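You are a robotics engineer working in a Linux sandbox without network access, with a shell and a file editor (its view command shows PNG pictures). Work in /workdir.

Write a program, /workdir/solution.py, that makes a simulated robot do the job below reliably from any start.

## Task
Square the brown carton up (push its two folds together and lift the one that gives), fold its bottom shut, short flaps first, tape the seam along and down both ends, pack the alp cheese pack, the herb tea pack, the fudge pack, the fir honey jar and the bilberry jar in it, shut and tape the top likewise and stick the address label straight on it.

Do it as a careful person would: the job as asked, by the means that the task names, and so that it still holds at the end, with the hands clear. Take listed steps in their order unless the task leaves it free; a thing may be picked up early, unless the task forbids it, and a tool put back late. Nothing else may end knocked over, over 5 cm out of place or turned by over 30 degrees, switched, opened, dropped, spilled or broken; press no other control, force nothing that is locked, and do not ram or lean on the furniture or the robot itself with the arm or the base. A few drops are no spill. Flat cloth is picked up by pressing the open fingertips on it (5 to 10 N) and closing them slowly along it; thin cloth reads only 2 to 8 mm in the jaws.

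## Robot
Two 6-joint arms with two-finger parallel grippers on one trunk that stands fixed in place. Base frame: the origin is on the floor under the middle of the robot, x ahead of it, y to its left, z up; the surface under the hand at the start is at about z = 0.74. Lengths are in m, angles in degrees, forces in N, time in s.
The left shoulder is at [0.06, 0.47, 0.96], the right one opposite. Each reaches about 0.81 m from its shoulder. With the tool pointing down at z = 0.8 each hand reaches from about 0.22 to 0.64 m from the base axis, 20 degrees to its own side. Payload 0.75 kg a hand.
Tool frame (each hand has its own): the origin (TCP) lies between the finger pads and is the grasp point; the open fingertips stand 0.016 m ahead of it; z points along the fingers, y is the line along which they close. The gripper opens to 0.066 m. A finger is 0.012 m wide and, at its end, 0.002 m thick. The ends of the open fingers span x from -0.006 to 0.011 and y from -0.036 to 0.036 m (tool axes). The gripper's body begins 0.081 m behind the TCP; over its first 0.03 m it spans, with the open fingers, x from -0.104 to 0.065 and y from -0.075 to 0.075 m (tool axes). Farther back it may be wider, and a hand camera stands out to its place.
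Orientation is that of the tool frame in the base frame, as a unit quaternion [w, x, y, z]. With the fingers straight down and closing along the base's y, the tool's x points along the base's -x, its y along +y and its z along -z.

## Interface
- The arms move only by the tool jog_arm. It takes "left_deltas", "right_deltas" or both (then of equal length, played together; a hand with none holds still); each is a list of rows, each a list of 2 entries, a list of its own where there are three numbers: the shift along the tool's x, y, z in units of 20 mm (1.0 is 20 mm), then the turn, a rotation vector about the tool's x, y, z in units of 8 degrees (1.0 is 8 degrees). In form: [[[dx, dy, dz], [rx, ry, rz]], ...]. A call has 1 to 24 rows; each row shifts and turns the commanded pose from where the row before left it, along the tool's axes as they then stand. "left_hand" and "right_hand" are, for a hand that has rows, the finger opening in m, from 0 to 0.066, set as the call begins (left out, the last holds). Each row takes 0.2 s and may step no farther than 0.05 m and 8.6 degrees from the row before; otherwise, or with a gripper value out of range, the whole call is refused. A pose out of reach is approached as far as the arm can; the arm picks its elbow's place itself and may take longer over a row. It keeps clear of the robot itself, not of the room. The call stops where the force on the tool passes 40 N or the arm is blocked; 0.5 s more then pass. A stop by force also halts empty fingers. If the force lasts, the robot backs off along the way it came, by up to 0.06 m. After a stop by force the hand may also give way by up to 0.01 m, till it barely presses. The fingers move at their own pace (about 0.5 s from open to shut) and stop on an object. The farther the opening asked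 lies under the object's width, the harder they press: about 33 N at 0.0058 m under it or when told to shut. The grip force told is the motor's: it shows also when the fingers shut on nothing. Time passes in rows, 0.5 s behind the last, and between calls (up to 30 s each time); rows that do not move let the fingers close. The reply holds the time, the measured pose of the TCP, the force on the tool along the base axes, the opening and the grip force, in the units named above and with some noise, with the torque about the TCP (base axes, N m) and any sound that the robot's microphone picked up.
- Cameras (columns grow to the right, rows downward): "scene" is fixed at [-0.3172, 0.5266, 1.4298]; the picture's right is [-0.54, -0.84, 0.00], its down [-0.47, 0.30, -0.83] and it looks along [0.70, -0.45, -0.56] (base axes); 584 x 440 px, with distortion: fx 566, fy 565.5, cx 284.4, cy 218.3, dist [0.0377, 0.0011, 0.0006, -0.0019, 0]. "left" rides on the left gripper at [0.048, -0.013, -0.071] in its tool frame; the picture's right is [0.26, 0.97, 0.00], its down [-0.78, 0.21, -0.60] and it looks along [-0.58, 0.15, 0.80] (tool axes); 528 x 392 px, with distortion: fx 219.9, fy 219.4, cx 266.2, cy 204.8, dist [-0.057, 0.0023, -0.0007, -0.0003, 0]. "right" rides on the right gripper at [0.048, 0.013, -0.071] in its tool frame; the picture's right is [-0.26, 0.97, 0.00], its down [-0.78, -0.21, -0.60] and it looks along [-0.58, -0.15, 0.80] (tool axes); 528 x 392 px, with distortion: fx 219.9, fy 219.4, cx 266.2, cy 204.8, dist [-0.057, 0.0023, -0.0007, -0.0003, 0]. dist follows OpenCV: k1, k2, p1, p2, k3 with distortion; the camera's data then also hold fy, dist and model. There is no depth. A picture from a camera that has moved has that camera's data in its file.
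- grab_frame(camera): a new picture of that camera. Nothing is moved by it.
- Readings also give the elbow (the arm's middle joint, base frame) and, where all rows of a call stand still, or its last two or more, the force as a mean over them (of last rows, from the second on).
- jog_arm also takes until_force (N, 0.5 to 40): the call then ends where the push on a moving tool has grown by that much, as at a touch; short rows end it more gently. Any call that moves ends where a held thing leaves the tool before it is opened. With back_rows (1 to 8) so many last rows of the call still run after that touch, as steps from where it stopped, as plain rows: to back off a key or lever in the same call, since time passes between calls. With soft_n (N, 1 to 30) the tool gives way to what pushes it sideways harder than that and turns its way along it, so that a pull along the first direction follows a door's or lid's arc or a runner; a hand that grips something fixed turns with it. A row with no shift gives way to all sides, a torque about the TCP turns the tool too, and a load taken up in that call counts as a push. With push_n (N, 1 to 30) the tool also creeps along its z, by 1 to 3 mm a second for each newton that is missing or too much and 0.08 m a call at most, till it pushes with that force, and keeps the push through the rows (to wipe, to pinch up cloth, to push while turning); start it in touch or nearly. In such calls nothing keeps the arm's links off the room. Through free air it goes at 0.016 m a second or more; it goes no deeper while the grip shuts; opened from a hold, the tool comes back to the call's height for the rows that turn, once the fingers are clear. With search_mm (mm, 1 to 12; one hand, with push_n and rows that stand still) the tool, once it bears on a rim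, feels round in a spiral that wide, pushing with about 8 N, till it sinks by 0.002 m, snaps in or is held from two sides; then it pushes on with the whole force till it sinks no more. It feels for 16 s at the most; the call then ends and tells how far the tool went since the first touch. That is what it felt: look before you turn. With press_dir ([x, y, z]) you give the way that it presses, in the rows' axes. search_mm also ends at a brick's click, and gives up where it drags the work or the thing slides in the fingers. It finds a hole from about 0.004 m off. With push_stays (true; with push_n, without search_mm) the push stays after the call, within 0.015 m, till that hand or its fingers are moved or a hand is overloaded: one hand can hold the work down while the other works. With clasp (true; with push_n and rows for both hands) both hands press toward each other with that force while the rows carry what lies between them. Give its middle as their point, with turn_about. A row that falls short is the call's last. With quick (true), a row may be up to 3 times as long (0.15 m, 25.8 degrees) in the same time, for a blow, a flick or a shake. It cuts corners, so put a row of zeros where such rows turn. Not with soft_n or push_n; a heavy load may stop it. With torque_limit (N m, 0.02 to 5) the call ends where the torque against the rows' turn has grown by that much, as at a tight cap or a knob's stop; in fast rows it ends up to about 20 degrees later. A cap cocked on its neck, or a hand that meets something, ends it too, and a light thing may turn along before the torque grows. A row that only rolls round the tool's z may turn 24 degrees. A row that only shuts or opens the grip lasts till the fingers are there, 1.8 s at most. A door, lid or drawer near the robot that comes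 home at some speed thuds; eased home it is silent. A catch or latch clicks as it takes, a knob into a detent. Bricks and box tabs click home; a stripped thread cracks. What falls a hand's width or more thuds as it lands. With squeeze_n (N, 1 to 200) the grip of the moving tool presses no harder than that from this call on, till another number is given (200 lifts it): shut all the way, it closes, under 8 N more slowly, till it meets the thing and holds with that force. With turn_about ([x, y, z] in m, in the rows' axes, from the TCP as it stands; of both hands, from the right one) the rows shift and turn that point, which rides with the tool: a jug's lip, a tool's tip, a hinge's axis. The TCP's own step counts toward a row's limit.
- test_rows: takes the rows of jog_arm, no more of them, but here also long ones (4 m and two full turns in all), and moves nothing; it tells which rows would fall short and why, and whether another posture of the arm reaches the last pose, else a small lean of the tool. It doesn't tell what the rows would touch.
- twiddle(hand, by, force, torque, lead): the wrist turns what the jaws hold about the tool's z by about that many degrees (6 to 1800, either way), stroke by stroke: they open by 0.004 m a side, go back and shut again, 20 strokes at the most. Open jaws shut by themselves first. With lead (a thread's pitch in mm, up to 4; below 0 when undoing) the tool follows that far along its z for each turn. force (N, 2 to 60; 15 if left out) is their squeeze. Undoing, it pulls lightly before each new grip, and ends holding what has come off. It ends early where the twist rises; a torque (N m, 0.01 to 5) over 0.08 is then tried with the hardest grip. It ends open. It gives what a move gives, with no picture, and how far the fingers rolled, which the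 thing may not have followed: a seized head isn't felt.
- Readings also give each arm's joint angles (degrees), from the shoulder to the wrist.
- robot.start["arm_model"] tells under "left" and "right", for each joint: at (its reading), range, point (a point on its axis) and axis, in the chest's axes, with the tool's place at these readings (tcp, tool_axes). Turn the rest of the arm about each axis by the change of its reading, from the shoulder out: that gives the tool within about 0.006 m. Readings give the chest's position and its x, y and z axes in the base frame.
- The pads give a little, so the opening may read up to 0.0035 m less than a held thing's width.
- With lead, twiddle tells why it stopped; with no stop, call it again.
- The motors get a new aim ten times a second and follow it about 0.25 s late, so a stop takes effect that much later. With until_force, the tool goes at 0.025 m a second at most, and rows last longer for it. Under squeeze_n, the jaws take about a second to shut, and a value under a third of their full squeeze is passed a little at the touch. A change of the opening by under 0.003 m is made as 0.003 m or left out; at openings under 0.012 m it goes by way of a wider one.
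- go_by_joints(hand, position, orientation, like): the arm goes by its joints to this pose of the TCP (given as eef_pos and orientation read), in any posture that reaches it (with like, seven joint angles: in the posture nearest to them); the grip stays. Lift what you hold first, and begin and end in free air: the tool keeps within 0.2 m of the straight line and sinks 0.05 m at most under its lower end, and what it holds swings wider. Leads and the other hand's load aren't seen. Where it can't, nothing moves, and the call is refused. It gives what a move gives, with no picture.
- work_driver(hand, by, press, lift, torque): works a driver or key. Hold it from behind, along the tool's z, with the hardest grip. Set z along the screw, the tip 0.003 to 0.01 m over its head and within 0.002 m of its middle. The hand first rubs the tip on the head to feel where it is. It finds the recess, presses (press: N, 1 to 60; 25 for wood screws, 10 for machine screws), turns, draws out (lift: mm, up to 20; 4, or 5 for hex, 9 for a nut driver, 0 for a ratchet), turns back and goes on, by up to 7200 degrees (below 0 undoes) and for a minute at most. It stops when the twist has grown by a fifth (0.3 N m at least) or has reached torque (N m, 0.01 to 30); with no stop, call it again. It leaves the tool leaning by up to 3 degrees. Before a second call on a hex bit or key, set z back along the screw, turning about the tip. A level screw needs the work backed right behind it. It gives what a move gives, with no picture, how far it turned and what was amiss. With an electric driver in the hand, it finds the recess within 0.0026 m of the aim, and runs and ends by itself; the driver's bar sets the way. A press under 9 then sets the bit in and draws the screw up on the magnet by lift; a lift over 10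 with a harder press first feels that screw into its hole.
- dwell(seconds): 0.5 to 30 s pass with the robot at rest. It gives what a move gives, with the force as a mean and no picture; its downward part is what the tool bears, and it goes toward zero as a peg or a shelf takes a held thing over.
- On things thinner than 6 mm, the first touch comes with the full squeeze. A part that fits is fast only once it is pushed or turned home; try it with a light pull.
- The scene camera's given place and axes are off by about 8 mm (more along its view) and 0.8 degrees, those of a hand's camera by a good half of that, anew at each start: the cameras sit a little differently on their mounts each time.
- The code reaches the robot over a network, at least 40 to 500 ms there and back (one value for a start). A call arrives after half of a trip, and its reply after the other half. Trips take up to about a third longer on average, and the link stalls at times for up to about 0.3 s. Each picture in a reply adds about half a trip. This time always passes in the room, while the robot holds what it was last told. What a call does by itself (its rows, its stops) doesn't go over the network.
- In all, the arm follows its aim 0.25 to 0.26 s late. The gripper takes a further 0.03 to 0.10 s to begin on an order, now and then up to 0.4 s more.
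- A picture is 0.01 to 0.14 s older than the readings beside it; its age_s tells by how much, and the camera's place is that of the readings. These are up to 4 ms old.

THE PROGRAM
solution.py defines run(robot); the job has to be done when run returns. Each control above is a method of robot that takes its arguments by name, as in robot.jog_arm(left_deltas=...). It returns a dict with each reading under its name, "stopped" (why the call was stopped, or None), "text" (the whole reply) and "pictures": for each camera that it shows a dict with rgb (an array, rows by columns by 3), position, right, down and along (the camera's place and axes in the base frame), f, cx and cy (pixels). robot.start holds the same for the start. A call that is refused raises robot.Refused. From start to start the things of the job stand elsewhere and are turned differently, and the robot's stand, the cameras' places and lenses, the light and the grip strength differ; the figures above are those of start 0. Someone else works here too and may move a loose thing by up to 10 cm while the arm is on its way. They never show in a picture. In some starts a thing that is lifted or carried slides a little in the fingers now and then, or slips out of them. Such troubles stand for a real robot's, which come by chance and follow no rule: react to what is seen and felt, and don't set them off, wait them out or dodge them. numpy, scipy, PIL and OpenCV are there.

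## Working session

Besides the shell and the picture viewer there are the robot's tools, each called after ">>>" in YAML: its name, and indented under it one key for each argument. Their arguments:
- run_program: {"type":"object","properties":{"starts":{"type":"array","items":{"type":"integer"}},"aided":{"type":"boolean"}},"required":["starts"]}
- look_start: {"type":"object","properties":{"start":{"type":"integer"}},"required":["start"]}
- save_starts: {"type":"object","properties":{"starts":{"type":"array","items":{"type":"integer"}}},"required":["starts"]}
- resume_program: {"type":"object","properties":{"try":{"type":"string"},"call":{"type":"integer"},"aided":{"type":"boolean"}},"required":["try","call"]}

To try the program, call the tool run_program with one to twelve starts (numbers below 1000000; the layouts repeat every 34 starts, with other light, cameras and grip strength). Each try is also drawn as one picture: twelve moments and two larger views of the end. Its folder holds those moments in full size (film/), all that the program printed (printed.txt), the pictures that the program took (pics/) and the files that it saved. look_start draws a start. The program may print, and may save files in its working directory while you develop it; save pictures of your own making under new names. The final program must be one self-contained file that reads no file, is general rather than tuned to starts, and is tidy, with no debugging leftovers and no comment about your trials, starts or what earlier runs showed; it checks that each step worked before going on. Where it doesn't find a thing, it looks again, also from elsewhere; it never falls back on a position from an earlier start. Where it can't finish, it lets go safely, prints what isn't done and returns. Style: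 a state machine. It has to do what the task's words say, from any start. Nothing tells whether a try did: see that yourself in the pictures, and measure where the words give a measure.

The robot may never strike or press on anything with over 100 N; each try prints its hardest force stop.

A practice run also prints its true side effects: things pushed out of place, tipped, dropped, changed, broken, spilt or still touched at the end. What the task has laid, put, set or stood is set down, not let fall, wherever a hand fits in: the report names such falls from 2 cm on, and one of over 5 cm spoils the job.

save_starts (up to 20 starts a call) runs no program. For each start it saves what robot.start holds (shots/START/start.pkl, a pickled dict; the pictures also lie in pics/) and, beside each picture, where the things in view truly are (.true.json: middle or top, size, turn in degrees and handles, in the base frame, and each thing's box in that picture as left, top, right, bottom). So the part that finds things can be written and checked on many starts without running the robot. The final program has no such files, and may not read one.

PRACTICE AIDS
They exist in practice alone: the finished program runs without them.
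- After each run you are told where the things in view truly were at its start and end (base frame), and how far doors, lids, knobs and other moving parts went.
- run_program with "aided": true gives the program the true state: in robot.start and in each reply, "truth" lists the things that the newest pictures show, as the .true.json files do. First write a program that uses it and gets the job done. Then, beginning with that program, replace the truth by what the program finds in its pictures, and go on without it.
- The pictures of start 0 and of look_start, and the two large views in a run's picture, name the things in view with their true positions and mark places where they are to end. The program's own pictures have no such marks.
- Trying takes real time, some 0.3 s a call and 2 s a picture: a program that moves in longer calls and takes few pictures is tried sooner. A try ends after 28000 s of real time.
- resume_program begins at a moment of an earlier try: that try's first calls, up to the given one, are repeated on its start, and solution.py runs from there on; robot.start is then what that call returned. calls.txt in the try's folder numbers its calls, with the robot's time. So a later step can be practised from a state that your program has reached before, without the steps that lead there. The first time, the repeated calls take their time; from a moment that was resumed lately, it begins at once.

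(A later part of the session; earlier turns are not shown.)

```bash
cd /workdir; ls; ls src exp tools; wc -l src/*; cat src/p0_base.py
```

```text
exp
pics
runs
shots
solution.py
src
start0
tmp
tools
exp:
e1.py
e10.py
e11.py
e11b.py
e12.py
e13.py
e14.py
e15.py
e16.py
e17.py
e18.py
e19.py
e2.py
e20.py
e21.py
e22.py
e23.py
e24.py
e25.py
e3.py
e4.py
e5.py
e6.py
e7.py
e8.py
e9.py
e9b.py
e9c.py
e9d.py
s1.py
tapelib.py

src:
dev.py
p0_base.py
p1_arm.py
p2_eye.py
p3_things.py
xlib.py

tools:
dry.py
dry2.py
last.sh
layouts.py
mk.sh
montage.py
off.py
v.py
   37 src/dev.py
  113 src/p0_base.py
  330 src/p1_arm.py
  288 src/p2_eye.py
   44 src/p3_things.py
  241 src/xlib.py
 1053 total
"""Sets up a carton, packs it, tapes it shut and labels it, with two arms and their cameras.

Lengths are in m, angles in degrees, forces in N. Poses are 4 x 4 matrices in the base frame.
"""
import itertools
from dataclasses import dataclass, field, replace

import cv2
import numpy as np
from scipy.ndimage import map_coordinates
from scipy.spatial.transform import Rotation

X, Y, Z = np.eye(3)
TABLE = 0.74


class Trouble(Exception):
    """A step did not go as it should."""


# ---------------------------------------------------------------- geometry

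def vec(*values):
    return np.array(values, float)


def unit(v):
    return v / np.linalg.norm(v, axis=-1, keepdims=True)


def sin(degrees):
    return np.sin(np.radians(degrees))


def cos(degrees):
    return np.cos(np.radians(degrees))


def wrap(degrees, period=360):
    return (degrees + period / 2) % period - period / 2


def azimuth(v):
    return np.degrees(np.arctan2(v[..., 1], v[..., 0]))


def heading(degrees):
    return vec(cos(degrees), sin(degrees), 0)


def spin(axis, degrees):
    """The rotation about an axis, or one for each of several angles."""
    return Rotation.from_rotvec(np.multiply.outer(np.radians(degrees), unit(axis))).as_matrix()


def rotation(rotation_vector):
    return Rotation.from_rotvec(rotation_vector, degrees=True).as_matrix()


def turn_between(a, b):
    """The rotation vector from pose a to pose b, in the axes of a."""
    relative = np.swapaxes(a[..., :3, :3], -1, -2) @ b[..., :3, :3]
    return Rotation.from_matrix(relative).as_rotvec(degrees=True)


def axes_from(z, y):
    """Axes with the given z, and y as near to the given one as it can be."""
    z = unit(z)
    y = unit(y - z * (y @ z))
    return np.column_stack([np.cross(y, z), y, z])


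def pose(position=(0, 0, 0), axes=np.eye(3)):
    matrix = np.zeros(np.shape(axes)[:-2] + (4, 4))
    matrix[..., :3, :3], matrix[..., :3, 3], matrix[..., 3, 3] = axes, position, 1
    return matrix


def shifted(frame, shift):
    return pose(shift) @ frame


def carry(frame, points):
    """Points given in a frame, in that frame's parent."""
    return np.asarray(points, float) @ frame[:3, :3].T + frame[:3, 3]


def within(frame, points):
    """Points given in a frame's parent, in that frame."""
    return (np.asarray(points, float) - frame[:3, 3]) @ frame[:3, :3]


def between(a, b, shares):
    """The poses at these shares of the straight way from a to b."""
    shares = np.asarray(shares, float)[:, None]
    return pose(a[:3, 3] + shares * (b[:3, 3] - a[:3, 3]), a[:3, :3] @ rotation(shares * turn_between(a, b)))


@dataclass
class Block:
    """A cuboid that the arms have to keep clear of."""
    frame: np.ndarray
    half: np.ndarray

    @classmethod
    def spanning(cls, low, high, frame=np.eye(4)):
        low, high = vec(*low), vec(*high)
        return cls(frame @ pose((low + high) / 2), (high - low) / 2)

    def distance(self, points):
        beyond = np.abs(within(self.frame, points)) - self.half
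        return np.linalg.norm(np.maximum(beyond, 0), axis=-1) + np.minimum(beyond.max(-1), 0)
```

```bash
cd /workdir; cat src/p1_arm.py
```

```text
# ---------------------------------------------------------------- the arms

UPPER_ARM, FOREARM, HAND, ELBOW_BEND = 0.30594, 0.3, 0.2, 11.31
WRIST_REACH = 0.601
# The wrist stays bent to one side, because rows can't pass through its straight position.
JOINT_LOW = vec(-168, -98, 8, -168, 10, -168)
JOINT_HIGH = vec(168, 66, 172, 168, 121, 168)
JOINT_LEVER = np.radians(vec(0.5, 0.5, 0.4, 0.2, 0.2, 0.12))
JOINT_FRICTION = vec(0.1, 0.95, 0.48, 0.15, 0.15, 0.1)
JOINT_STIFFNESS = vec(160, 170, 150, 70, 45, 6)
FINGERTIP = 0.016
OPEN = 0.066
DOWN = axes_from(-Z, Y)
FINGER_RINGS = vec(0.001, 0.011, 0.023, 0.038, 0.055, 0.075)
TIP_BALLS = 12
HAND_BALLS = np.array([(0, y, -0.092, 0.02) for y in (-0.058, -0.03, 0, 0.03, 0.058)]
                      + [(0.05, y, -0.086, 0.017) for y in (-0.012, 0.012)]
                      + [(-0.082, 0, -0.12, 0.03), (-0.04, 0, -0.125, 0.026)]
                      + [(0, 0, z, 0.036) for z in (-0.128, -0.165, -0.2)])
NO_LOAD = np.zeros((0, 4))
ROBOT_BLOCKS = [Block.spanning((-0.3, -0.64, 0.6), (0.18, 0.64, 0.83)),
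                Block.spanning((-0.26, -0.06, 0.8), (-0.14, 0.06, 1.8))]


def at_tip(point, axes):
    """The tool pose with the fingertips at a point."""
    return pose(point - FINGERTIP * axes[:, 2], axes)


def leaning(degrees, toward):
    """Tool axes, pointing down but for a lean toward an azimuth, the jaws closing in the plane of the lean."""
    return spin(Z, toward + 90) @ spin(X, degrees) @ DOWN


def rolled(frame):
    """The same grip with the two fingers swapped."""
    return frame @ pose(axes=spin(Z, 180))


class Arm:
    """One arm: its kinematics, its shape and what it was last told."""

    def __init__(self, name):
        self.name = name
        self.mirror = -1 if name == "left" else 1
        self.shoulder = vec(0.06, -0.47 * self.mirror, 0.96)
        self.offsets = np.zeros(6)      # true joint angles less their readings
        self.read = np.zeros(6)         # the joint angles that the motors report
        self.aim = np.zeros(6)          # the true joint angles wanted
        self.sent = np.zeros(6)         # the command that is to bring them about
        self.drift = np.zeros(6)        # the way that each joint last moved
        self.push = np.zeros(3)         # the force that the hand is to exert
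        self.push_point = FINGERTIP * Z
        self.gap = OPEN
        self.load = NO_LOAD             # balls round what it holds, in the tool frame

    def chain(self, q):
        """The elbow, the wrist, and the axes of the base, the forearm and the tool."""
        base = spin(Z, self.mirror * q[..., 0])
        elbow = self.shoulder + UPPER_ARM * (base @ spin(Y, q[..., 1] + ELBOW_BEND))[..., 2]
        fore = base @ spin(Y, q[..., 1] + q[..., 2])
        tool = fore @ spin(Z, self.mirror * q[..., 3]) @ spin(Y, q[..., 4]) @ spin(Z, self.mirror * q[..., 5])
        return elbow, elbow + FOREARM * fore[..., 2], base, fore, tool

    def tool(self, q):
        _, wrist, _, _, axes = self.chain(q)
        return pose(wrist + HAND * axes[..., 2], axes)

    def joints(self, frames):
        """Joint angles for tool poses, and how far inside its range the arm stays (degrees or mm)."""
        frames = np.asarray(frames)
        span = frames[..., :3, 3] - HAND * frames[..., :3, 2] - self.shoulder
        reach = np.linalg.norm(span, axis=-1)
        fold = np.degrees(np.arccos(np.clip(
            (reach ** 2 - UPPER_ARM ** 2 - FOREARM ** 2) / (2 * UPPER_ARM * FOREARM), -1, 1)))
        upper = np.degrees(np.arccos(span[..., 2] / reach)
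                           - np.arctan2(FOREARM * sin(fold), UPPER_ARM + FOREARM * cos(fold)))
        m = np.swapaxes(spin(Z, azimuth(span)) @ spin(Y, upper + fold), -1, -2) @ frames[..., :3, :3]
        q = np.stack([self.mirror * azimuth(span), upper - ELBOW_BEND, fold + ELBOW_BEND,
                      self.mirror * azimuth(m[..., :, 2]), np.degrees(np.arccos(np.clip(m[..., 2, 2], -1, 1))),
                      self.mirror * np.degrees(np.arctan2(m[..., 2, 1], -m[..., 2, 0]))], -1)
        return q, np.minimum(np.minimum(q - JOINT_LOW, JOINT_HIGH - q).min(-1), 1000 * (WRIST_REACH - reach))

    def give(self, q, force):
        """How far the joints yield when the hand exerts a force."""
        elbow, wrist, base, fore, tool = self.chain(q)
        point = wrist + tool @ (HAND * Z + self.push_point)
        axes = [self.mirror * Z, base[:, 1], base[:, 1], self.mirror * fore[:, 2],
                (fore @ spin(Z, self.mirror * q[3]))[:, 1], self.mirror * tool[:, 2]]
        pivots = np.array([self.shoulder, self.shoulder, elbow, wrist, wrist, wrist])
        return np.degrees(np.cross(axes, point - pivots) @ force / JOINT_STIFFNESS)

    def hand_balls(self, gap):
        """Balls (x, y, z, radius) that fill the hand and its load, in the tool frame, fingertips first."""
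        radius = np.minimum(0.001 + 0.195 * FINGER_RINGS, 0.012)
        width = np.minimum(0.006 + 0.39 * FINGER_RINGS, 0.03) - radius
        fingers = [(a * w, b * (gap / 2 + r), FINGERTIP - d, r)
                   for d, r, w in zip(FINGER_RINGS, radius, width) for a in (-1, 1) for b in (-1, 1)]
        return np.vstack([fingers, HAND_BALLS, self.load])

    def balls(self, q, gap=None):
        """Centres and radii of balls that fill the arm, for each row of joint angles. The upper arm's come last."""
        hand = self.hand_balls(self.gap if gap is None else gap)
        elbow, wrist, _, _, tool = self.chain(np.atleast_2d(q))
        centres = [wrist[:, None] + (hand[:, :3] + HAND * Z) @ np.swapaxes(tool, 1, 2),
                   wrist[:, None] + vec(0.15, 0.3, 0.45, 0.6, 0.8)[:, None] * (elbow - wrist)[:, None],
                   elbow[:, None] + vec(0, 0.25, 0.5, 0.75, 1)[:, None] * (self.shoulder - elbow)[:, None],
                   np.broadcast_to(self.shoulder - 0.08 * Z, (len(tool), 1, 3))]
        return np.concatenate(centres, 1), np.r_[hand[:, 3], [0.038] * 5, 0.055, 0.045, 0.045, 0.045, 0.07, 0.09]

    def clearance(self, q, blocks, other=None, gap=None, touching=False):
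        """The least room round the arm for each row of joint angles.

        other holds the balls of the other arm. With touching, the fingertips and the load don't count.
        """
        centres, radii = self.balls(q, gap)
        moving = np.arange(len(radii) - 6)
        if touching:
            moving = np.r_[TIP_BALLS:len(moving) - 5 - len(self.load), moving[-5:]]
        points, sizes = centres[:, moving], radii[moving]
        room = [(block.distance(points) - sizes).min(1) for block in blocks + ROBOT_BLOCKS]
        room.append((points[..., 2] - TABLE - sizes).min(1))
        own = np.linalg.norm(points[:, :-5, None] - centres[:, None, -5:], axis=-1)
        room.append((own - sizes[:-5, None] - radii[-5:]).min((1, 2)))
        if other is not None:
            apart = np.linalg.norm(centres[:, :, None] - other[0][:, None], axis=-1)
            room.append((apart - radii[:, None] - other[1]).min((1, 2)))
        return np.min(room, 0)

    @property
    def where(self):
        """The tool's pose as measured."""
        return self.tool(self.read + self.offsets)

    @property
    def target(self):
        return self.tool(self.aim)

    @property
    def tip(self):
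        return carry(self.where, FINGERTIP * Z)


def joint_line(points, spacing):
    """Evenly spaced joint angles along a chain of joint angles, both ends included."""
    points = np.array(points)
    along = np.r_[0, np.cumsum(np.linalg.norm(np.diff(points, axis=0) * JOINT_LEVER, axis=1) + 1e-9)]
    marks = np.linspace(0, along[-1], int(along[-1] / spacing) + 2)
    return np.column_stack([np.interp(marks, along, joint) for joint in points.T])


def find_route(arm, goal, blocks, other, gap, max_tilt=120):
    """A chain of joint angles from the arm's aim to a goal that keeps clear of everything, or None."""
    ends = np.array([arm.aim, goal])
    end_room = arm.clearance(ends, blocks, other, gap) - 0.003
    rng = np.random.default_rng(0)

    def clear(a, b):
        line = joint_line([a, b], 0.015)
        from_ends = np.linalg.norm((line[:, None] - ends) * JOINT_LEVER, axis=-1)
        wanted = np.minimum((end_room + 0.12 * from_ends).min(1), 0.022)
        return (np.all(-arm.tool(line)[:, 2, 2] > cos(max_tilt))
                and np.all(arm.clearance(line, blocks, other, gap) > wanted))

    def length(chain):
        return np.linalg.norm(np.diff(chain, axis=0) * JOINT_LEVER, axis=1).sum()

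    def shortened(chain):
        for _ in range(60):
            marks = joint_line(chain, 0.03)
            i, j = np.sort(rng.choice(len(marks), 2, replace=False))
            along = np.array([length(chain[:k + 1]) for k in range(len(chain))]) / length(chain) * (len(marks) - 1)
            shorter = np.vstack([chain[along < i], marks[[i, j]], chain[along > j + 1e-6]])
            if length(shorter) < length(chain) - 0.01 and clear(marks[i], marks[j]):
                chain = shorter
        return chain

    if clear(*ends):
        return ends
    trees = [[ends[:1]], [ends[1:]]]
    for k in range(1200):
        grown, opposite = trees[k % 2], trees[1 - k % 2]
        if k < 12:
            sample = arm.joints(shifted(arm.tool(ends[k % 2]), 0.04 * (1 + k // 2) * Z))[0]
        else:
            sample = ends[0] + rng.uniform(-0.2, 1.2, 6) * (ends[1] - ends[0]) + rng.normal(0, 30, 6)
        sample = np.clip(sample, JOINT_LOW + 3, JOINT_HIGH - 3)
        branch = min(grown, key=lambda chain: length([chain[-1], sample]))
        node = branch[-1] + (sample - branch[-1]) * min(1, rng.uniform(0.04, 0.3) / length([branch[-1], sample]))
        if not clear(branch[-1], node):
            continue
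        grown.append(np.vstack([branch, node]))
        for meeting in sorted(opposite, key=lambda chain: length([chain[-1], node]))[:2]:
            if clear(node, meeting[-1]):
                chain = np.vstack([grown[-1], meeting[::-1]])
                return shortened(chain[::-1] if k % 2 else chain)
    return None


class Body:
    """Moves the two arms and keeps their readings."""

    def __init__(self, robot):
        self.robot = robot
        self.left, self.right = self.arms = Arm("left"), Arm("right")
        self.sounds = []
        self.note(robot.start)
        for arm in self.arms:
            self.adopt(arm)

    def other(self, arm):
        return self.right if arm is self.left else self.left

    def note(self, reply):
        self.reply = reply
        if reply.get("heard"):
            self.sounds.append(str(reply["heard"]))
        for arm in self.arms:
            w, x, y, z = reply[arm.name + "_orientation"]
            frame = pose(reply[arm.name + "_eef_pos"], Rotation.from_quat([x, y, z, w]).as_matrix())
            arm.read = arm.joints(frame)[0]

    @staticmethod
    def adopt(arm):
        """Takes the measured pose as the commanded one, as the robot does after a stop."""
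        arm.sent, arm.aim = arm.read.copy(), arm.read + arm.offsets
        arm.drift, arm.push = np.zeros(6), np.zeros(3)

    def opening(self, arm):
        return self.reply[arm.name + "_finger_gap"]

    def force(self, arm):
        return vec(*self.reply[arm.name + "_contact_force"])

    def play(self, tracks, rest=1, push=None, gaps=None, **options):
        """Follows rows of joint angles, leading the soft joints by their friction and by the push wanted."""
        count = len(next(iter(tracks.values())))
        states = {}
        for arm, track in tracks.items():
            force = vec(*(push or {}).get(arm, arm.push))
            aim, drift, rows = arm.aim, arm.drift, [np.r_[arm.sent, arm.aim, arm.drift, arm.push]]
            for k, q in enumerate(track, 1):
                now = arm.push + (force - arm.push) * k / count
                drift, aim = np.clip(drift + (q - aim) / 0.15, -1, 1), q
                rows.append(np.r_[q - arm.offsets + JOINT_FRICTION * drift + arm.give(q, now), q, drift, now])
            states[arm] = np.array(rows)
        parts = np.ones(count)
        for arm, rows in states.items():
            frames = arm.tool(rows[:, :6])
            parts = np.maximum.reduce([parts, np.linalg.norm(np.diff(frames[:, :3, 3], axis=0), axis=1) / 0.042,
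                                       np.linalg.norm(turn_between(frames[:-1], frames[1:]), axis=1) / 7.8])
        marks = np.r_[0, np.concatenate([k + np.arange(1, n + 1) / n for k, n in enumerate(np.ceil(parts))]),
                      [count] * rest]
        for arm, rows in states.items():
            states[arm] = np.column_stack([np.interp(marks, np.arange(count + 1), column) for column in rows.T])
        for arm, gap in (gaps or {}).items():
            options[arm.name + "_hand"] = arm.gap = float(gap)
        for first in range(0, len(marks) - 1, 24):
            self.send({arm: rows[first:first + 25] for arm, rows in states.items()}, options)

    def send(self, states, options):
        deltas = {}
        for arm, rows in states.items():
            frames = arm.tool(rows[:, :6])
            shifts = np.einsum("nij,ni->nj", frames[:-1, :3, :3], np.diff(frames[:, :3, 3], axis=0))
            turns = turn_between(frames[:-1], frames[1:])
            deltas[arm.name + "_deltas"] = np.stack([shifts / 0.02, turns / 8], 1).tolist()
            arm.sent, arm.aim, arm.drift, arm.push = np.split(rows[-1], [6, 12, 18])
        self.note(self.robot.jog_arm(**deltas, **options))
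        short = any("out of reach" in key for key in self.reply)
        if short or self.reply["stopped"]:
            for arm in states:
                self.adopt(arm)
            raise Trouble("a pose was out of reach" if short else f"the arm stopped: {self.reply['stopped']}")

    def move(self, ways, step=0.025, turn=6.0, rows=1, **options):
        """Goes in straight lines through one or more tool poses for each arm, the arms in step."""
        ways = {arm: np.concatenate([[arm.target], np.reshape(way, (-1, 4, 4))]) for arm, way in ways.items()}
        counts = rows
        for way in ways.values():
            counts = np.maximum(counts, np.maximum(np.linalg.norm(np.diff(way[:, :3, 3], axis=0), axis=1) / step,
                                                   np.linalg.norm(turn_between(way[:-1], way[1:]), axis=1) / turn))
        counts = np.ceil(counts - 1e-6)
        tracks = {}
        for arm, way in ways.items():
            frames = np.concatenate([between(a, b, np.arange(1, n + 1) / n) for a, b, n in zip(way, way[1:], counts)])
            tracks[arm], margins = arm.joints(frames)
            jumps = np.abs(np.diff(np.vstack([arm.aim, tracks[arm]]), axis=0))
            if margins.min() < min(-3, arm.joints(way[0])[1] - 1) or jumps.max() > 60:
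                raise Trouble(f"the {arm.name} arm can't follow its way")
        self.play(tracks, **options)

    def stay(self, *arms, **options):
        self.move({arm: arm.target for arm in arms}, **options)

    def grip(self, arm, gap, **options):
        self.stay(arm, gaps={arm: gap}, rest=4, **options)

    def settle(self, *arms):
        """In free air, learns how far each arm sags under its command, to make up for it from now on."""
        for arm in arms:
            arm.sent = arm.sent + 0.7 * np.clip(arm.read + arm.offsets - arm.aim, -3, 3)

    def travel(self, goals, blocks, gaps=None, max_tilt=120):
        """Takes the arms to tool poses (or joint angles) by routes that keep clear of the blocks and each other."""
        goals = {arm: goal if goal.ndim == 1 else arm.joints(goal)[0] for arm, goal in goals.items()}
        gaps = gaps or {}
        for order in itertools.permutations(goals):
            routes, standing = {}, {arm: arm.aim for arm in self.arms}
            for arm in order:
                other = self.other(arm)
                route = find_route(arm, goals[arm], blocks, other.balls(standing[other]), gaps.get(arm), max_tilt)
                if route is None:
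                    break
                routes[arm], standing[arm] = route, goals[arm]
            else:
                break
        else:
            raise Trouble("no clear route")
        lines = {arm: joint_line(route, 0.035) for arm, route in routes.items()}
        count = max(map(len, lines.values()))
        even = {arm: line[np.minimum(np.arange(count), len(line) - 1)] for arm, line in lines.items()}
        together = len(even) == 1 or self.left.clearance(
            even[self.left], [], self.right.balls(even[self.right])).min() > 0.025
        for batch in [even] if together else [{arm: line} for arm, line in lines.items()]:
            self.play({arm: line[1:] for arm, line in batch.items()}, rest=2,
                      push={arm: np.zeros(3) for arm in batch}, gaps={arm: gaps[arm] for arm in batch if arm in gaps})
            self.settle(*batch)
```

```bash
cd /workdir; cat src/p2_eye.py src/p3_things.py src/dev.py
```

```text
# ---------------------------------------------------------------- seeing

# Colours as ranges of log(R/G), log(B/G) and log(G), each measured from the colour of the table.
COLOURS = {
    "table": ((-0.13, -0.13, -1.5), (0.13, 0.13, 0.8)),
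    "card": ((0.3, -2.5, -1.6), (1.25, 0.05, 1.2)),
}


class Camera:
    def __init__(self, name, arm=None):
        self.name, self.arm = name, arm
        self.correction = np.zeros(6)       # how it sits off its given place: a shift and a rotation vector
        self.table_colour = np.zeros(3)


def nudge(error):
    return pose(error[:3], rotation(error[3:]))


class View:
    """An undistorted picture, where it was taken from, and which parts of it the arms hide."""

    def __init__(self, camera, picture, arms, gaps):
        self.camera = camera
        self.focus = vec(picture["f"], picture.get("fy", picture["f"]))
        self.centre = vec(picture["cx"], picture["cy"])
        matrix = np.eye(3)
        matrix[[0, 1], [0, 1]], matrix[:2, 2] = self.focus, self.centre
        self.rgb = cv2.undistort(np.ascontiguousarray(picture["rgb"]), matrix, vec(*picture.get("dist", [0] * 5)))
        self.mount = pose(picture["position"], Rotation.from_matrix(
            np.column_stack([picture["right"], picture["down"], picture["along"]])).as_matrix())
        if camera.arm:
            self.read = camera.arm.read
            self.mount = np.linalg.inv(camera.arm.tool(self.read)) @ self.mount
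        hidden = cv2.dilate((self.rgb.max(2) == 0).astype(np.uint8), np.ones((3, 3)))
        for arm, gap in zip(arms, gaps):
            self.blank_out(hidden, arm, gap)
        self.open = (hidden == 0).astype(np.float32)
        self.maps = {}

    def blank_out(self, hidden, arm, gap):
        if arm is self.camera.arm:
            for side in (-1, 1):
                outline = [(a * width, side * (gap / 2 + y), z) for z, width, thick in FINGER_OUTLINE
                           for a in (-1, 1) for y in (-0.003, thick)]
                local = within(self.mount, outline)
                local[:, 2] = np.maximum(local[:, 2], 0.004)
                cv2.fillConvexPoly(hidden, cv2.convexHull(self.pixels(local).astype(np.int32)), 1)
            return
        centres, radii = arm.balls(arm.read + arm.offsets, gap)
        for point, radius in zip(within(self.frame(), centres[0]), radii + 0.012):
            if point[2] > 0.03:
                size = self.focus[0] * radius * np.linalg.norm(point) / point[2] ** 2
                cv2.circle(hidden, self.pixels(point).astype(int).tolist(), int(min(size, 300)), 1, -1)

    def frame(self, offsets=None, correction=None):
        camera = self.camera
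        placed = self.mount @ nudge(camera.correction if correction is None else correction)
        if camera.arm:
            return camera.arm.tool(self.read + (camera.arm.offsets if offsets is None else offsets)) @ placed
        return placed

    def pixels(self, local):
        return local[..., :2] / np.maximum(local[..., 2:], 1e-3) * self.focus + self.centre

    def rays(self, pixels):
        return np.column_stack([(pixels - self.centre) / self.focus, np.ones(len(pixels))])

    @staticmethod
    def sample(image, pixels):
        return map_coordinates(image, [pixels[..., 1], pixels[..., 0]], order=1)

    def tones(self):
        logs = np.log(cv2.GaussianBlur(self.rgb.astype(np.float32), (0, 0), 0.7) + 4)
        red, green, blue = np.moveaxis(logs, 2, 0)
        return np.dstack([red - green, blue - green, green]) - self.camera.table_colour.astype(np.float32)

    def likeness(self, colour):
        """How well each pixel fits a named colour, from 0 to 1."""
        if colour not in self.maps:
            low, high = np.array(COLOURS[colour], np.float32)
            tones = self.tones()
            inside = np.minimum(tones - low, high - tones) / np.array([0.12, 0.12, 0.3], np.float32)
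            self.maps[colour] = np.clip(inside.min(2) + 0.5, 0, 1)
        return self.maps[colour]

    def seen(self, colour, points):
        """The likeness at points in the room, and whether each of them is in plain view."""
        local = within(self.frame(), points)
        pixels = self.pixels(local)
        return self.sample(self.likeness(colour), pixels), (self.sample(self.open, pixels) > 0.9) & (local[..., 2] > 0.03)


FINGER_OUTLINE = [(0.019, 0.011, 0.005), (-0.04, 0.032, 0.028), (-0.058, 0.034, 0.03)]


def balance(camera, views):
    """Learns the colour of the table in a camera's pictures, against which all other colours are judged."""
    camera.table_colour = np.zeros(3)
    tones = np.concatenate([view.tones()[view.open > 0][::7] for view in views if view.camera is camera])
    camera.table_colour = np.median(tones[(tones[:, 0] + tones[:, 1] < -0.28) & (tones[:, 2] > 3.7)], 0)


# A shape is an array of parallelograms, each given by a corner and the two sides that leave it.

def placed(frame, shape):
    moved = shape @ frame[:3, :3].T
    moved[:, 0] += frame[:3, 3]
    return moved


def plate(low, high):
    """A level rectangle at the height of high."""
    return np.array([[(low[0], low[1], high[2]), (high[0] - low[0], 0, 0), (0, high[1] - low[1], 0)]], float)


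def cuboid(low, high):
    low, sides = vec(*low), np.diag(vec(*high) - low)
    return np.array([(low + far * sides[k], sides[k - 1], sides[k - 2]) for k in range(3) for far in (0, 1)])


def disc(x, y, z, radius):
    rim = np.array([(x, y, z) + radius * 1.013 * heading(a) for a in np.arange(17) * 22.5])
    return np.array([(rim[k], rim[k + 1] - rim[k], rim[k + 9] - rim[k]) for k in range(8)])


def cylinder(radius, low, high):
    rim = np.array([radius * 1.013 * heading(a) + low * Z for a in np.arange(17) * 22.5])
    return np.concatenate([disc(0, 0, high, radius), [(a, b - a, (high - low) * Z) for a, b in zip(rim, rim[1:])]])


def first_hit(shape, rays):
    """The depth at which each ray from the origin first meets a shape."""
    corner, a, b = shape[:, 0], shape[:, 1], shape[:, 2]
    normal = np.cross(a, b)
    scale = (normal * normal).sum(1, keepdims=True)
    depth = (corner * normal).sum(1) / (rays @ normal.T + 1e-15)
    hit = depth > 0
    for dual in np.cross(b, normal) / scale, np.cross(normal, a) / scale:
        hit &= np.abs(depth * (rays @ dual.T) - (corner * dual).sum(1) - 0.5) <= 0.5
    return np.where(hit, depth, np.inf).min(1)


def rim_marks(shape, spacing):
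    """Marks along the sides of all faces: the face, and the weights of its corner and sides for place and way."""
    faces, places, ways = [], [], []
    for face, sides in enumerate(np.linalg.norm(shape[:, 1:], axis=2)):
        for k, far in itertools.product((0, 1), (0, 1)):
            count = int(sides[k] / spacing) + 1
            weights = np.ones((count, 3))
            weights[:, 1 + k], weights[:, 2 - k] = (np.arange(count) + 0.5) / count, far
            faces += [face] * count
            places.append(weights)
            ways += [np.eye(3)[1 + k]] * count
    return np.array(faces), np.vstack(places), np.array(ways)


def find_edges(view, frame, shape, marks, colour, reach, hiders, creases):
    """Pairs the marks on a shape's outline (and creases) with edges in a picture.

    Returns the marks in view, the outward normal at each, how far out its edge lies, and the trust in that.
    """
    faces, places, ways = marks
    shape = placed(np.linalg.inv(frame), shape)
    local = np.einsum("nk,nkj->nj", places, shape[faces])
    pixels = view.pixels(local)
    way = view.pixels(local + 0.001 * unit(np.einsum("nk,nkj->nj", ways, shape[faces]))) - pixels
    index = np.flatnonzero((local[:, 2] > 0.04) & (view.sample(view.open, pixels) > 0.9)
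                           & (np.linalg.norm(way, axis=1) > 0.0003 * view.focus[0] / np.abs(local[:, 2])))
    depth, pixels, normals = local[index, 2], pixels[index], unit(way[index])[:, ::-1] * (1, -1)
    ahead, behind = (np.isfinite(first_hit(shape, view.rays(pixels + k * normals))) for k in (0.7, -0.7))
    normals[ahead] *= -1
    outline = ahead != behind
    keep = outline & np.isinf(first_hit(shape, view.rays(pixels + 3.5 * normals)))
    if creases:
        keep |= ahead & behind & (first_hit(shape, view.rays(pixels)) > depth - 0.008)
    if len(hiders):
        nearer = [first_hit(placed(np.linalg.inv(frame), hiders), view.rays(pixels + k * normals)) for k in (-3, 3)]
        keep &= np.minimum(*nearer) > depth
    index, depth, pixels, normals, outline = index[keep], depth[keep], pixels[keep], normals[keep], outline[keep]
    if not len(index):
        return index, normals, np.zeros(0), np.zeros(0), outline
    span = int(np.clip(reach * view.focus[0] / np.median(depth), 3, 45))
    steps = np.arange(-span - 3, span + 4)
    lines = pixels[:, None] + steps[:, None] * normals[:, None]
    like, clear = view.sample(view.likeness(colour), lines), view.sample(view.open, lines) > 0.9
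    rgb = np.stack([view.sample(view.rgb[..., k].astype(np.float32), lines) for k in range(3)], -1) + 10
    slope = np.linalg.norm(rgb[:, 2:] - rgb[:, :-2], axis=2) / np.linalg.norm(rgb[:, 1:-1], axis=2)
    inner, outer = (like[:, :-6] + like[:, 1:-5]) / 2, (like[:, 5:-1] + like[:, 6:]) / 2
    strength = np.minimum(slope[:, 2:-2] / 0.15, 1)
    trust = np.where(outline[:, None], np.maximum(inner - outer, 0) * np.sqrt(strength), 0.6 * strength * inner * outer)
    trust *= clear[:, :-6] & clear[:, 6:] & (slope[:, 2:-2] >= np.maximum(slope[:, 1:-3], slope[:, 3:-1]))
    best = np.argmax(trust * (1 - 0.5 * (steps[3:-3] / span) ** 2) * (1 + slope[:, 2:-2]), 1)
    rows = np.arange(len(index))
    before, peak, after = (slope[rows, best + k] for k in (1, 2, 3))
    offsets = steps[best + 3] + np.clip(0.5 * (after - before) / (2 * peak - before - after + 1e-6), -0.5, 0.5)
    return index, normals, offsets, np.where(trust[rows, best] > 0.25, trust[rows, best], 0), outline


@dataclass
class Fit:
    values: np.ndarray
    spread: np.ndarray      # the standard deviation of each value
    support: float          # the share of the outline in view that lies on an edge
    marks: int              # how many marks of the outline are in view


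SLACK = vec(0.002, 0.002, 0.002, 0.35, 0.35, 0.35)


def fit(views, model, colour, start, spread, reach=0.03, spacing=0.008, hiders=(), creases=False, place=None):
    """Finds the values for which the shape model(values) best matches the edges in some views.

    start and spread are what is known beforehand, and reach is how far off the shape may be at first.
    place(view, values) gives the cameras' poses where those are sought too. Each view may also slip a little.
    """
    values, spread = vec(*start), vec(*spread)
    slips = np.zeros((len(views), 6))
    marks = faces, places, _ = rim_marks(model(values), spacing)
    for span in np.r_[np.geomspace(reach, 0.003, 3 + int(reach / 0.008)), 0.003]:
        trials = values + np.vstack([np.zeros(len(values)), np.diag(spread * 0.01)])
        shapes = np.array([model(trial) for trial in trials])
        stiffness, pull = np.eye(len(values)), (start - values) / spread
        found, outline_marks, updates = 0, 0, []
        for view, slip in zip(views, slips):
            frames = np.array([place(view, trial) for trial in trials] if place else [view.frame()]) @ nudge(slip)
            index, normals, offsets, trust, outline = find_edges(view, frames[0], shapes[0], marks, colour, span,
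                                                                 hiders, creases and span < 0.012)
            points = np.einsum("nk,tnkj->tnj", places[index], shapes[:, faces[index]])
            local = (points - frames[:, None, :3, 3]) @ frames[:, :3, :3]
            local = np.concatenate([local, [within(nudge(step), local[0]) for step in np.diag(SLACK * 0.01)]])
            pixels = view.pixels(local)
            slopes = ((pixels[1:] - pixels[0]) * normals).sum(2) / 0.01
            tolerance = np.maximum(0.4 * span * view.focus[0] / local[0, :, 2], 0.8)
            weights = trust / (1 + (offsets / tolerance) ** 2) ** 2 / (2 * tolerance ** 2)
            normal, right = (slopes * weights) @ slopes.T, (slopes * weights) @ offsets
            own = np.linalg.inv(normal[-6:, -6:] + np.eye(6))
            coupling, own_pull = normal[:-6, -6:], right[-6:] - slip / SLACK
            stiffness += normal[:-6, :-6] - coupling @ own @ coupling.T
            pull += right[:-6] - coupling @ own @ own_pull
            updates.append((own, coupling, own_pull))
            found += (outline & (trust > 0) & (np.abs(offsets) < 2)).sum()
            outline_marks += outline.sum()
        step = np.linalg.solve(stiffness, pull)
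        values = values + step * spread
        slips += [own @ (own_pull - step @ coupling) * SLACK for own, coupling, own_pull in updates]
    return Fit(values, np.sqrt(np.diag(np.linalg.inv(stiffness))) * spread, found / (outline_marks + 10), outline_marks)


CELL = 0.005
GRID = np.stack(np.meshgrid(np.arange(0.05, 0.86, CELL), np.arange(-0.8, 0.8, CELL), 0, indexing="ij"), -1)[:, :, 0]


def plan_view(views, colour, height):
    """The likeness to a colour over a level grid, as all views that see each cell agree on it."""
    total, count = 0, 0
    for view in views:
        like, clear = view.seen(colour, GRID + height * Z)
        rays = GRID + height * Z - view.frame()[:3, 3]
        weight = clear * unit(rays)[..., 2] ** 4
        total, count = total + weight * like, count + weight
    return (total / (count + 0.02)).astype(np.float32), count > 0.02


def spot(views, colour, shape, yaws, border=0.02, region=True):
    """Where a shape's footprint best covers a colour with none of it around: x, y, yaw and a score up to 1."""
    like = plan_view(views, colour, TABLE + shape[:, 0, 2].max())[0]
    corners = shape[:, None, 0] + vec((0, 0), (1, 0), (1, 1), (0, 1)) @ shape[:, 1:]
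    size = int((np.linalg.norm(corners[..., :2], axis=-1).max() + border) / CELL) + 1
    best = np.zeros(4)
    for yaw in yaws:
        inside = np.zeros((2 * size + 1,) * 2, np.uint8)
        for face in (corners @ spin(Z, yaw).T)[..., 1::-1] / CELL + size:
            cv2.fillConvexPoly(inside, np.round(face).astype(np.int32), 1)
        around = cv2.dilate(inside, np.ones((3, 3)), iterations=int(border / CELL)) - inside
        kernel = (inside / inside.sum() - around / around.sum()).astype(np.float32)
        score = cv2.filter2D(like, -1, kernel, borderType=cv2.BORDER_CONSTANT) * region
        cell = np.unravel_index(score.argmax(), score.shape)
        if score[cell] > best[3]:
            best = vec(*GRID[cell][:2], yaw, score[cell])
    return best


def on_table(x, y, yaw):
    return pose((x, y, TABLE), spin(Z, yaw))


# ---------------------------------------------------------------- the things

HALF_LENGTH, HALF_WIDTH, FLAP, BOARD = 0.12175, 0.08675, 0.086, 0.0035
HINGES = vec(0.052, 0.056, 0.052, 0.056)        # from the middle of the walls: end, side, end, side


def panels(starts, ends, upper, lower):
    """The outer faces of four walls, anticlockwise round z, then of their upper and their lower flaps."""
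    along = ends - starts
    outward = np.cross(unit(along), Z)
    faces = [(starts + BOARD / 2 * outward - HINGES[:, None] * Z, along, 2 * HINGES[:, None] * Z)]
    for up, angles in (Z, upper[:, None]), (-Z, lower[:, None]):
        normal = cos(angles) * outward + sin(angles) * up
        faces.append((starts + 0.003 * unit(along) + HINGES[:, None] * up + BOARD / 2 * normal,
                      along - 0.006 * unit(along), FLAP * (cos(angles) * up - sin(angles) * outward)))
    return np.concatenate([np.stack(face, 1) for face in faces])


# The carton's axes when it lies with its bottom toward the robot.
LYING = np.column_stack([-Y, Z, -X])
FLAT = placed(pose(axes=LYING), panels(
    vec((0.035, 0.0022, 0), (0.205, 0.0123, 0), (-0.035, 0.0118, 0), (-0.205, 0.0018, 0)),
    vec((0.205, 0.0082, 0), (-0.035, 0.0123, 0), (-0.205, 0.0058, 0), (0.035, 0.0018, 0)), np.zeros(4), np.zeros(4)))


def calibrate(views, cameras, guess):
    """Finds the flat carton, and with it the errors of the arms' readings and of the cameras' places."""
    def share(camera, values):
        first = 3 + 12 * cameras.index(camera)
        return values[first:first + 6], values[first + 6:first + 12]

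    spread = [0.03, 0.03, 5]
    for camera in cameras:
        spread += [3] * 6 + [0.003] * 3 + [0.4] * 3 if camera.arm else [1e-3] * 6 + [0.006] * 3 + [0.6] * 3
    result = fit(views, lambda values: placed(on_table(*values[:3]), FLAT), "card",
                 np.r_[guess, np.zeros(12 * len(cameras))], spread, reach=0.06,
                 place=lambda view, values: view.frame(*share(view.camera, values)))
    for camera in cameras:
        offsets, camera.correction = share(camera, result.values)
        if camera.arm:
            camera.arm.offsets = offsets
    return result


# ================================================================ development wrapper
import pickle, time, traceback, io, os
np.set_printoptions(precision=3, suppress=True, linewidth=200)
class Tap:
    def __init__(s, robot):
        s.robot, s.start, s.Refused, s.n, s.truth, s.shots, s.last, s.fresh = robot, robot.start, robot.Refused, 0, {}, [], robot.start, []
        s.keep(robot.start)
    def keep(s, r):
        if 'truth' in r: s.fresh = r['truth']
        for t in r.get('truth') or []: s.truth[t['name']] = dict(t, n=s.n)
        if 'left_eef_pos' in r: s.last = r
    def __getattr__(s, name):
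        f = getattr(s.robot, name)
        def call(**k):
            r = f(**k); s.n += 1; s.keep(r)
            if r.get('heard') and VERBOSE: print('      heard', s.n, r['heard'])
            if name == 'grab_frame':
                b = BODY[0]
                s.shots.append(dict(n=s.n, cam=k['camera'], truth=r.get('truth'), read=[a.read.copy() for a in b.arms], gap=[b.opening(a) for a in b.arms], load=[a.load for a in b.arms], offsets=[a.offsets.copy() for a in b.arms]))
            return r
        return call
class Dump(pickle.Pickler):
    def persistent_id(s, o):
        if isinstance(o, Tap): return 'tap'
        if isinstance(o, type) and globals().get(o.__name__) is o and o.__module__ == Tap.__module__: return o.__name__
class Load(pickle.Unpickler):
    def persistent_load(s, name): return TAP[0] if name == 'tap' else globals()[name]
TAP, BODY, VERBOSE = [], [], False
_init = Body.__init__
def _body(s, robot): BODY[:] = [s]; _init(s, robot)
Body.__init__ = _body
def run(robot):
    TAP[:] = [Tap(robot)]; t0 = time.time()
    try: main(TAP[0])
    except Exception as e: print('EXC', repr(e)[:300], [(f.name, f.lineno) for f in traceback.extract_tb(e.__traceback__)][2:])
    pickle.dump(TAP[0].shots, open('shots.pkl', 'wb')); print(f'calls {TAP[0].n} real {time.time()-t0:.0f}s cpu {time.process_time():.0f}s'); print(' ' * 6000)
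```

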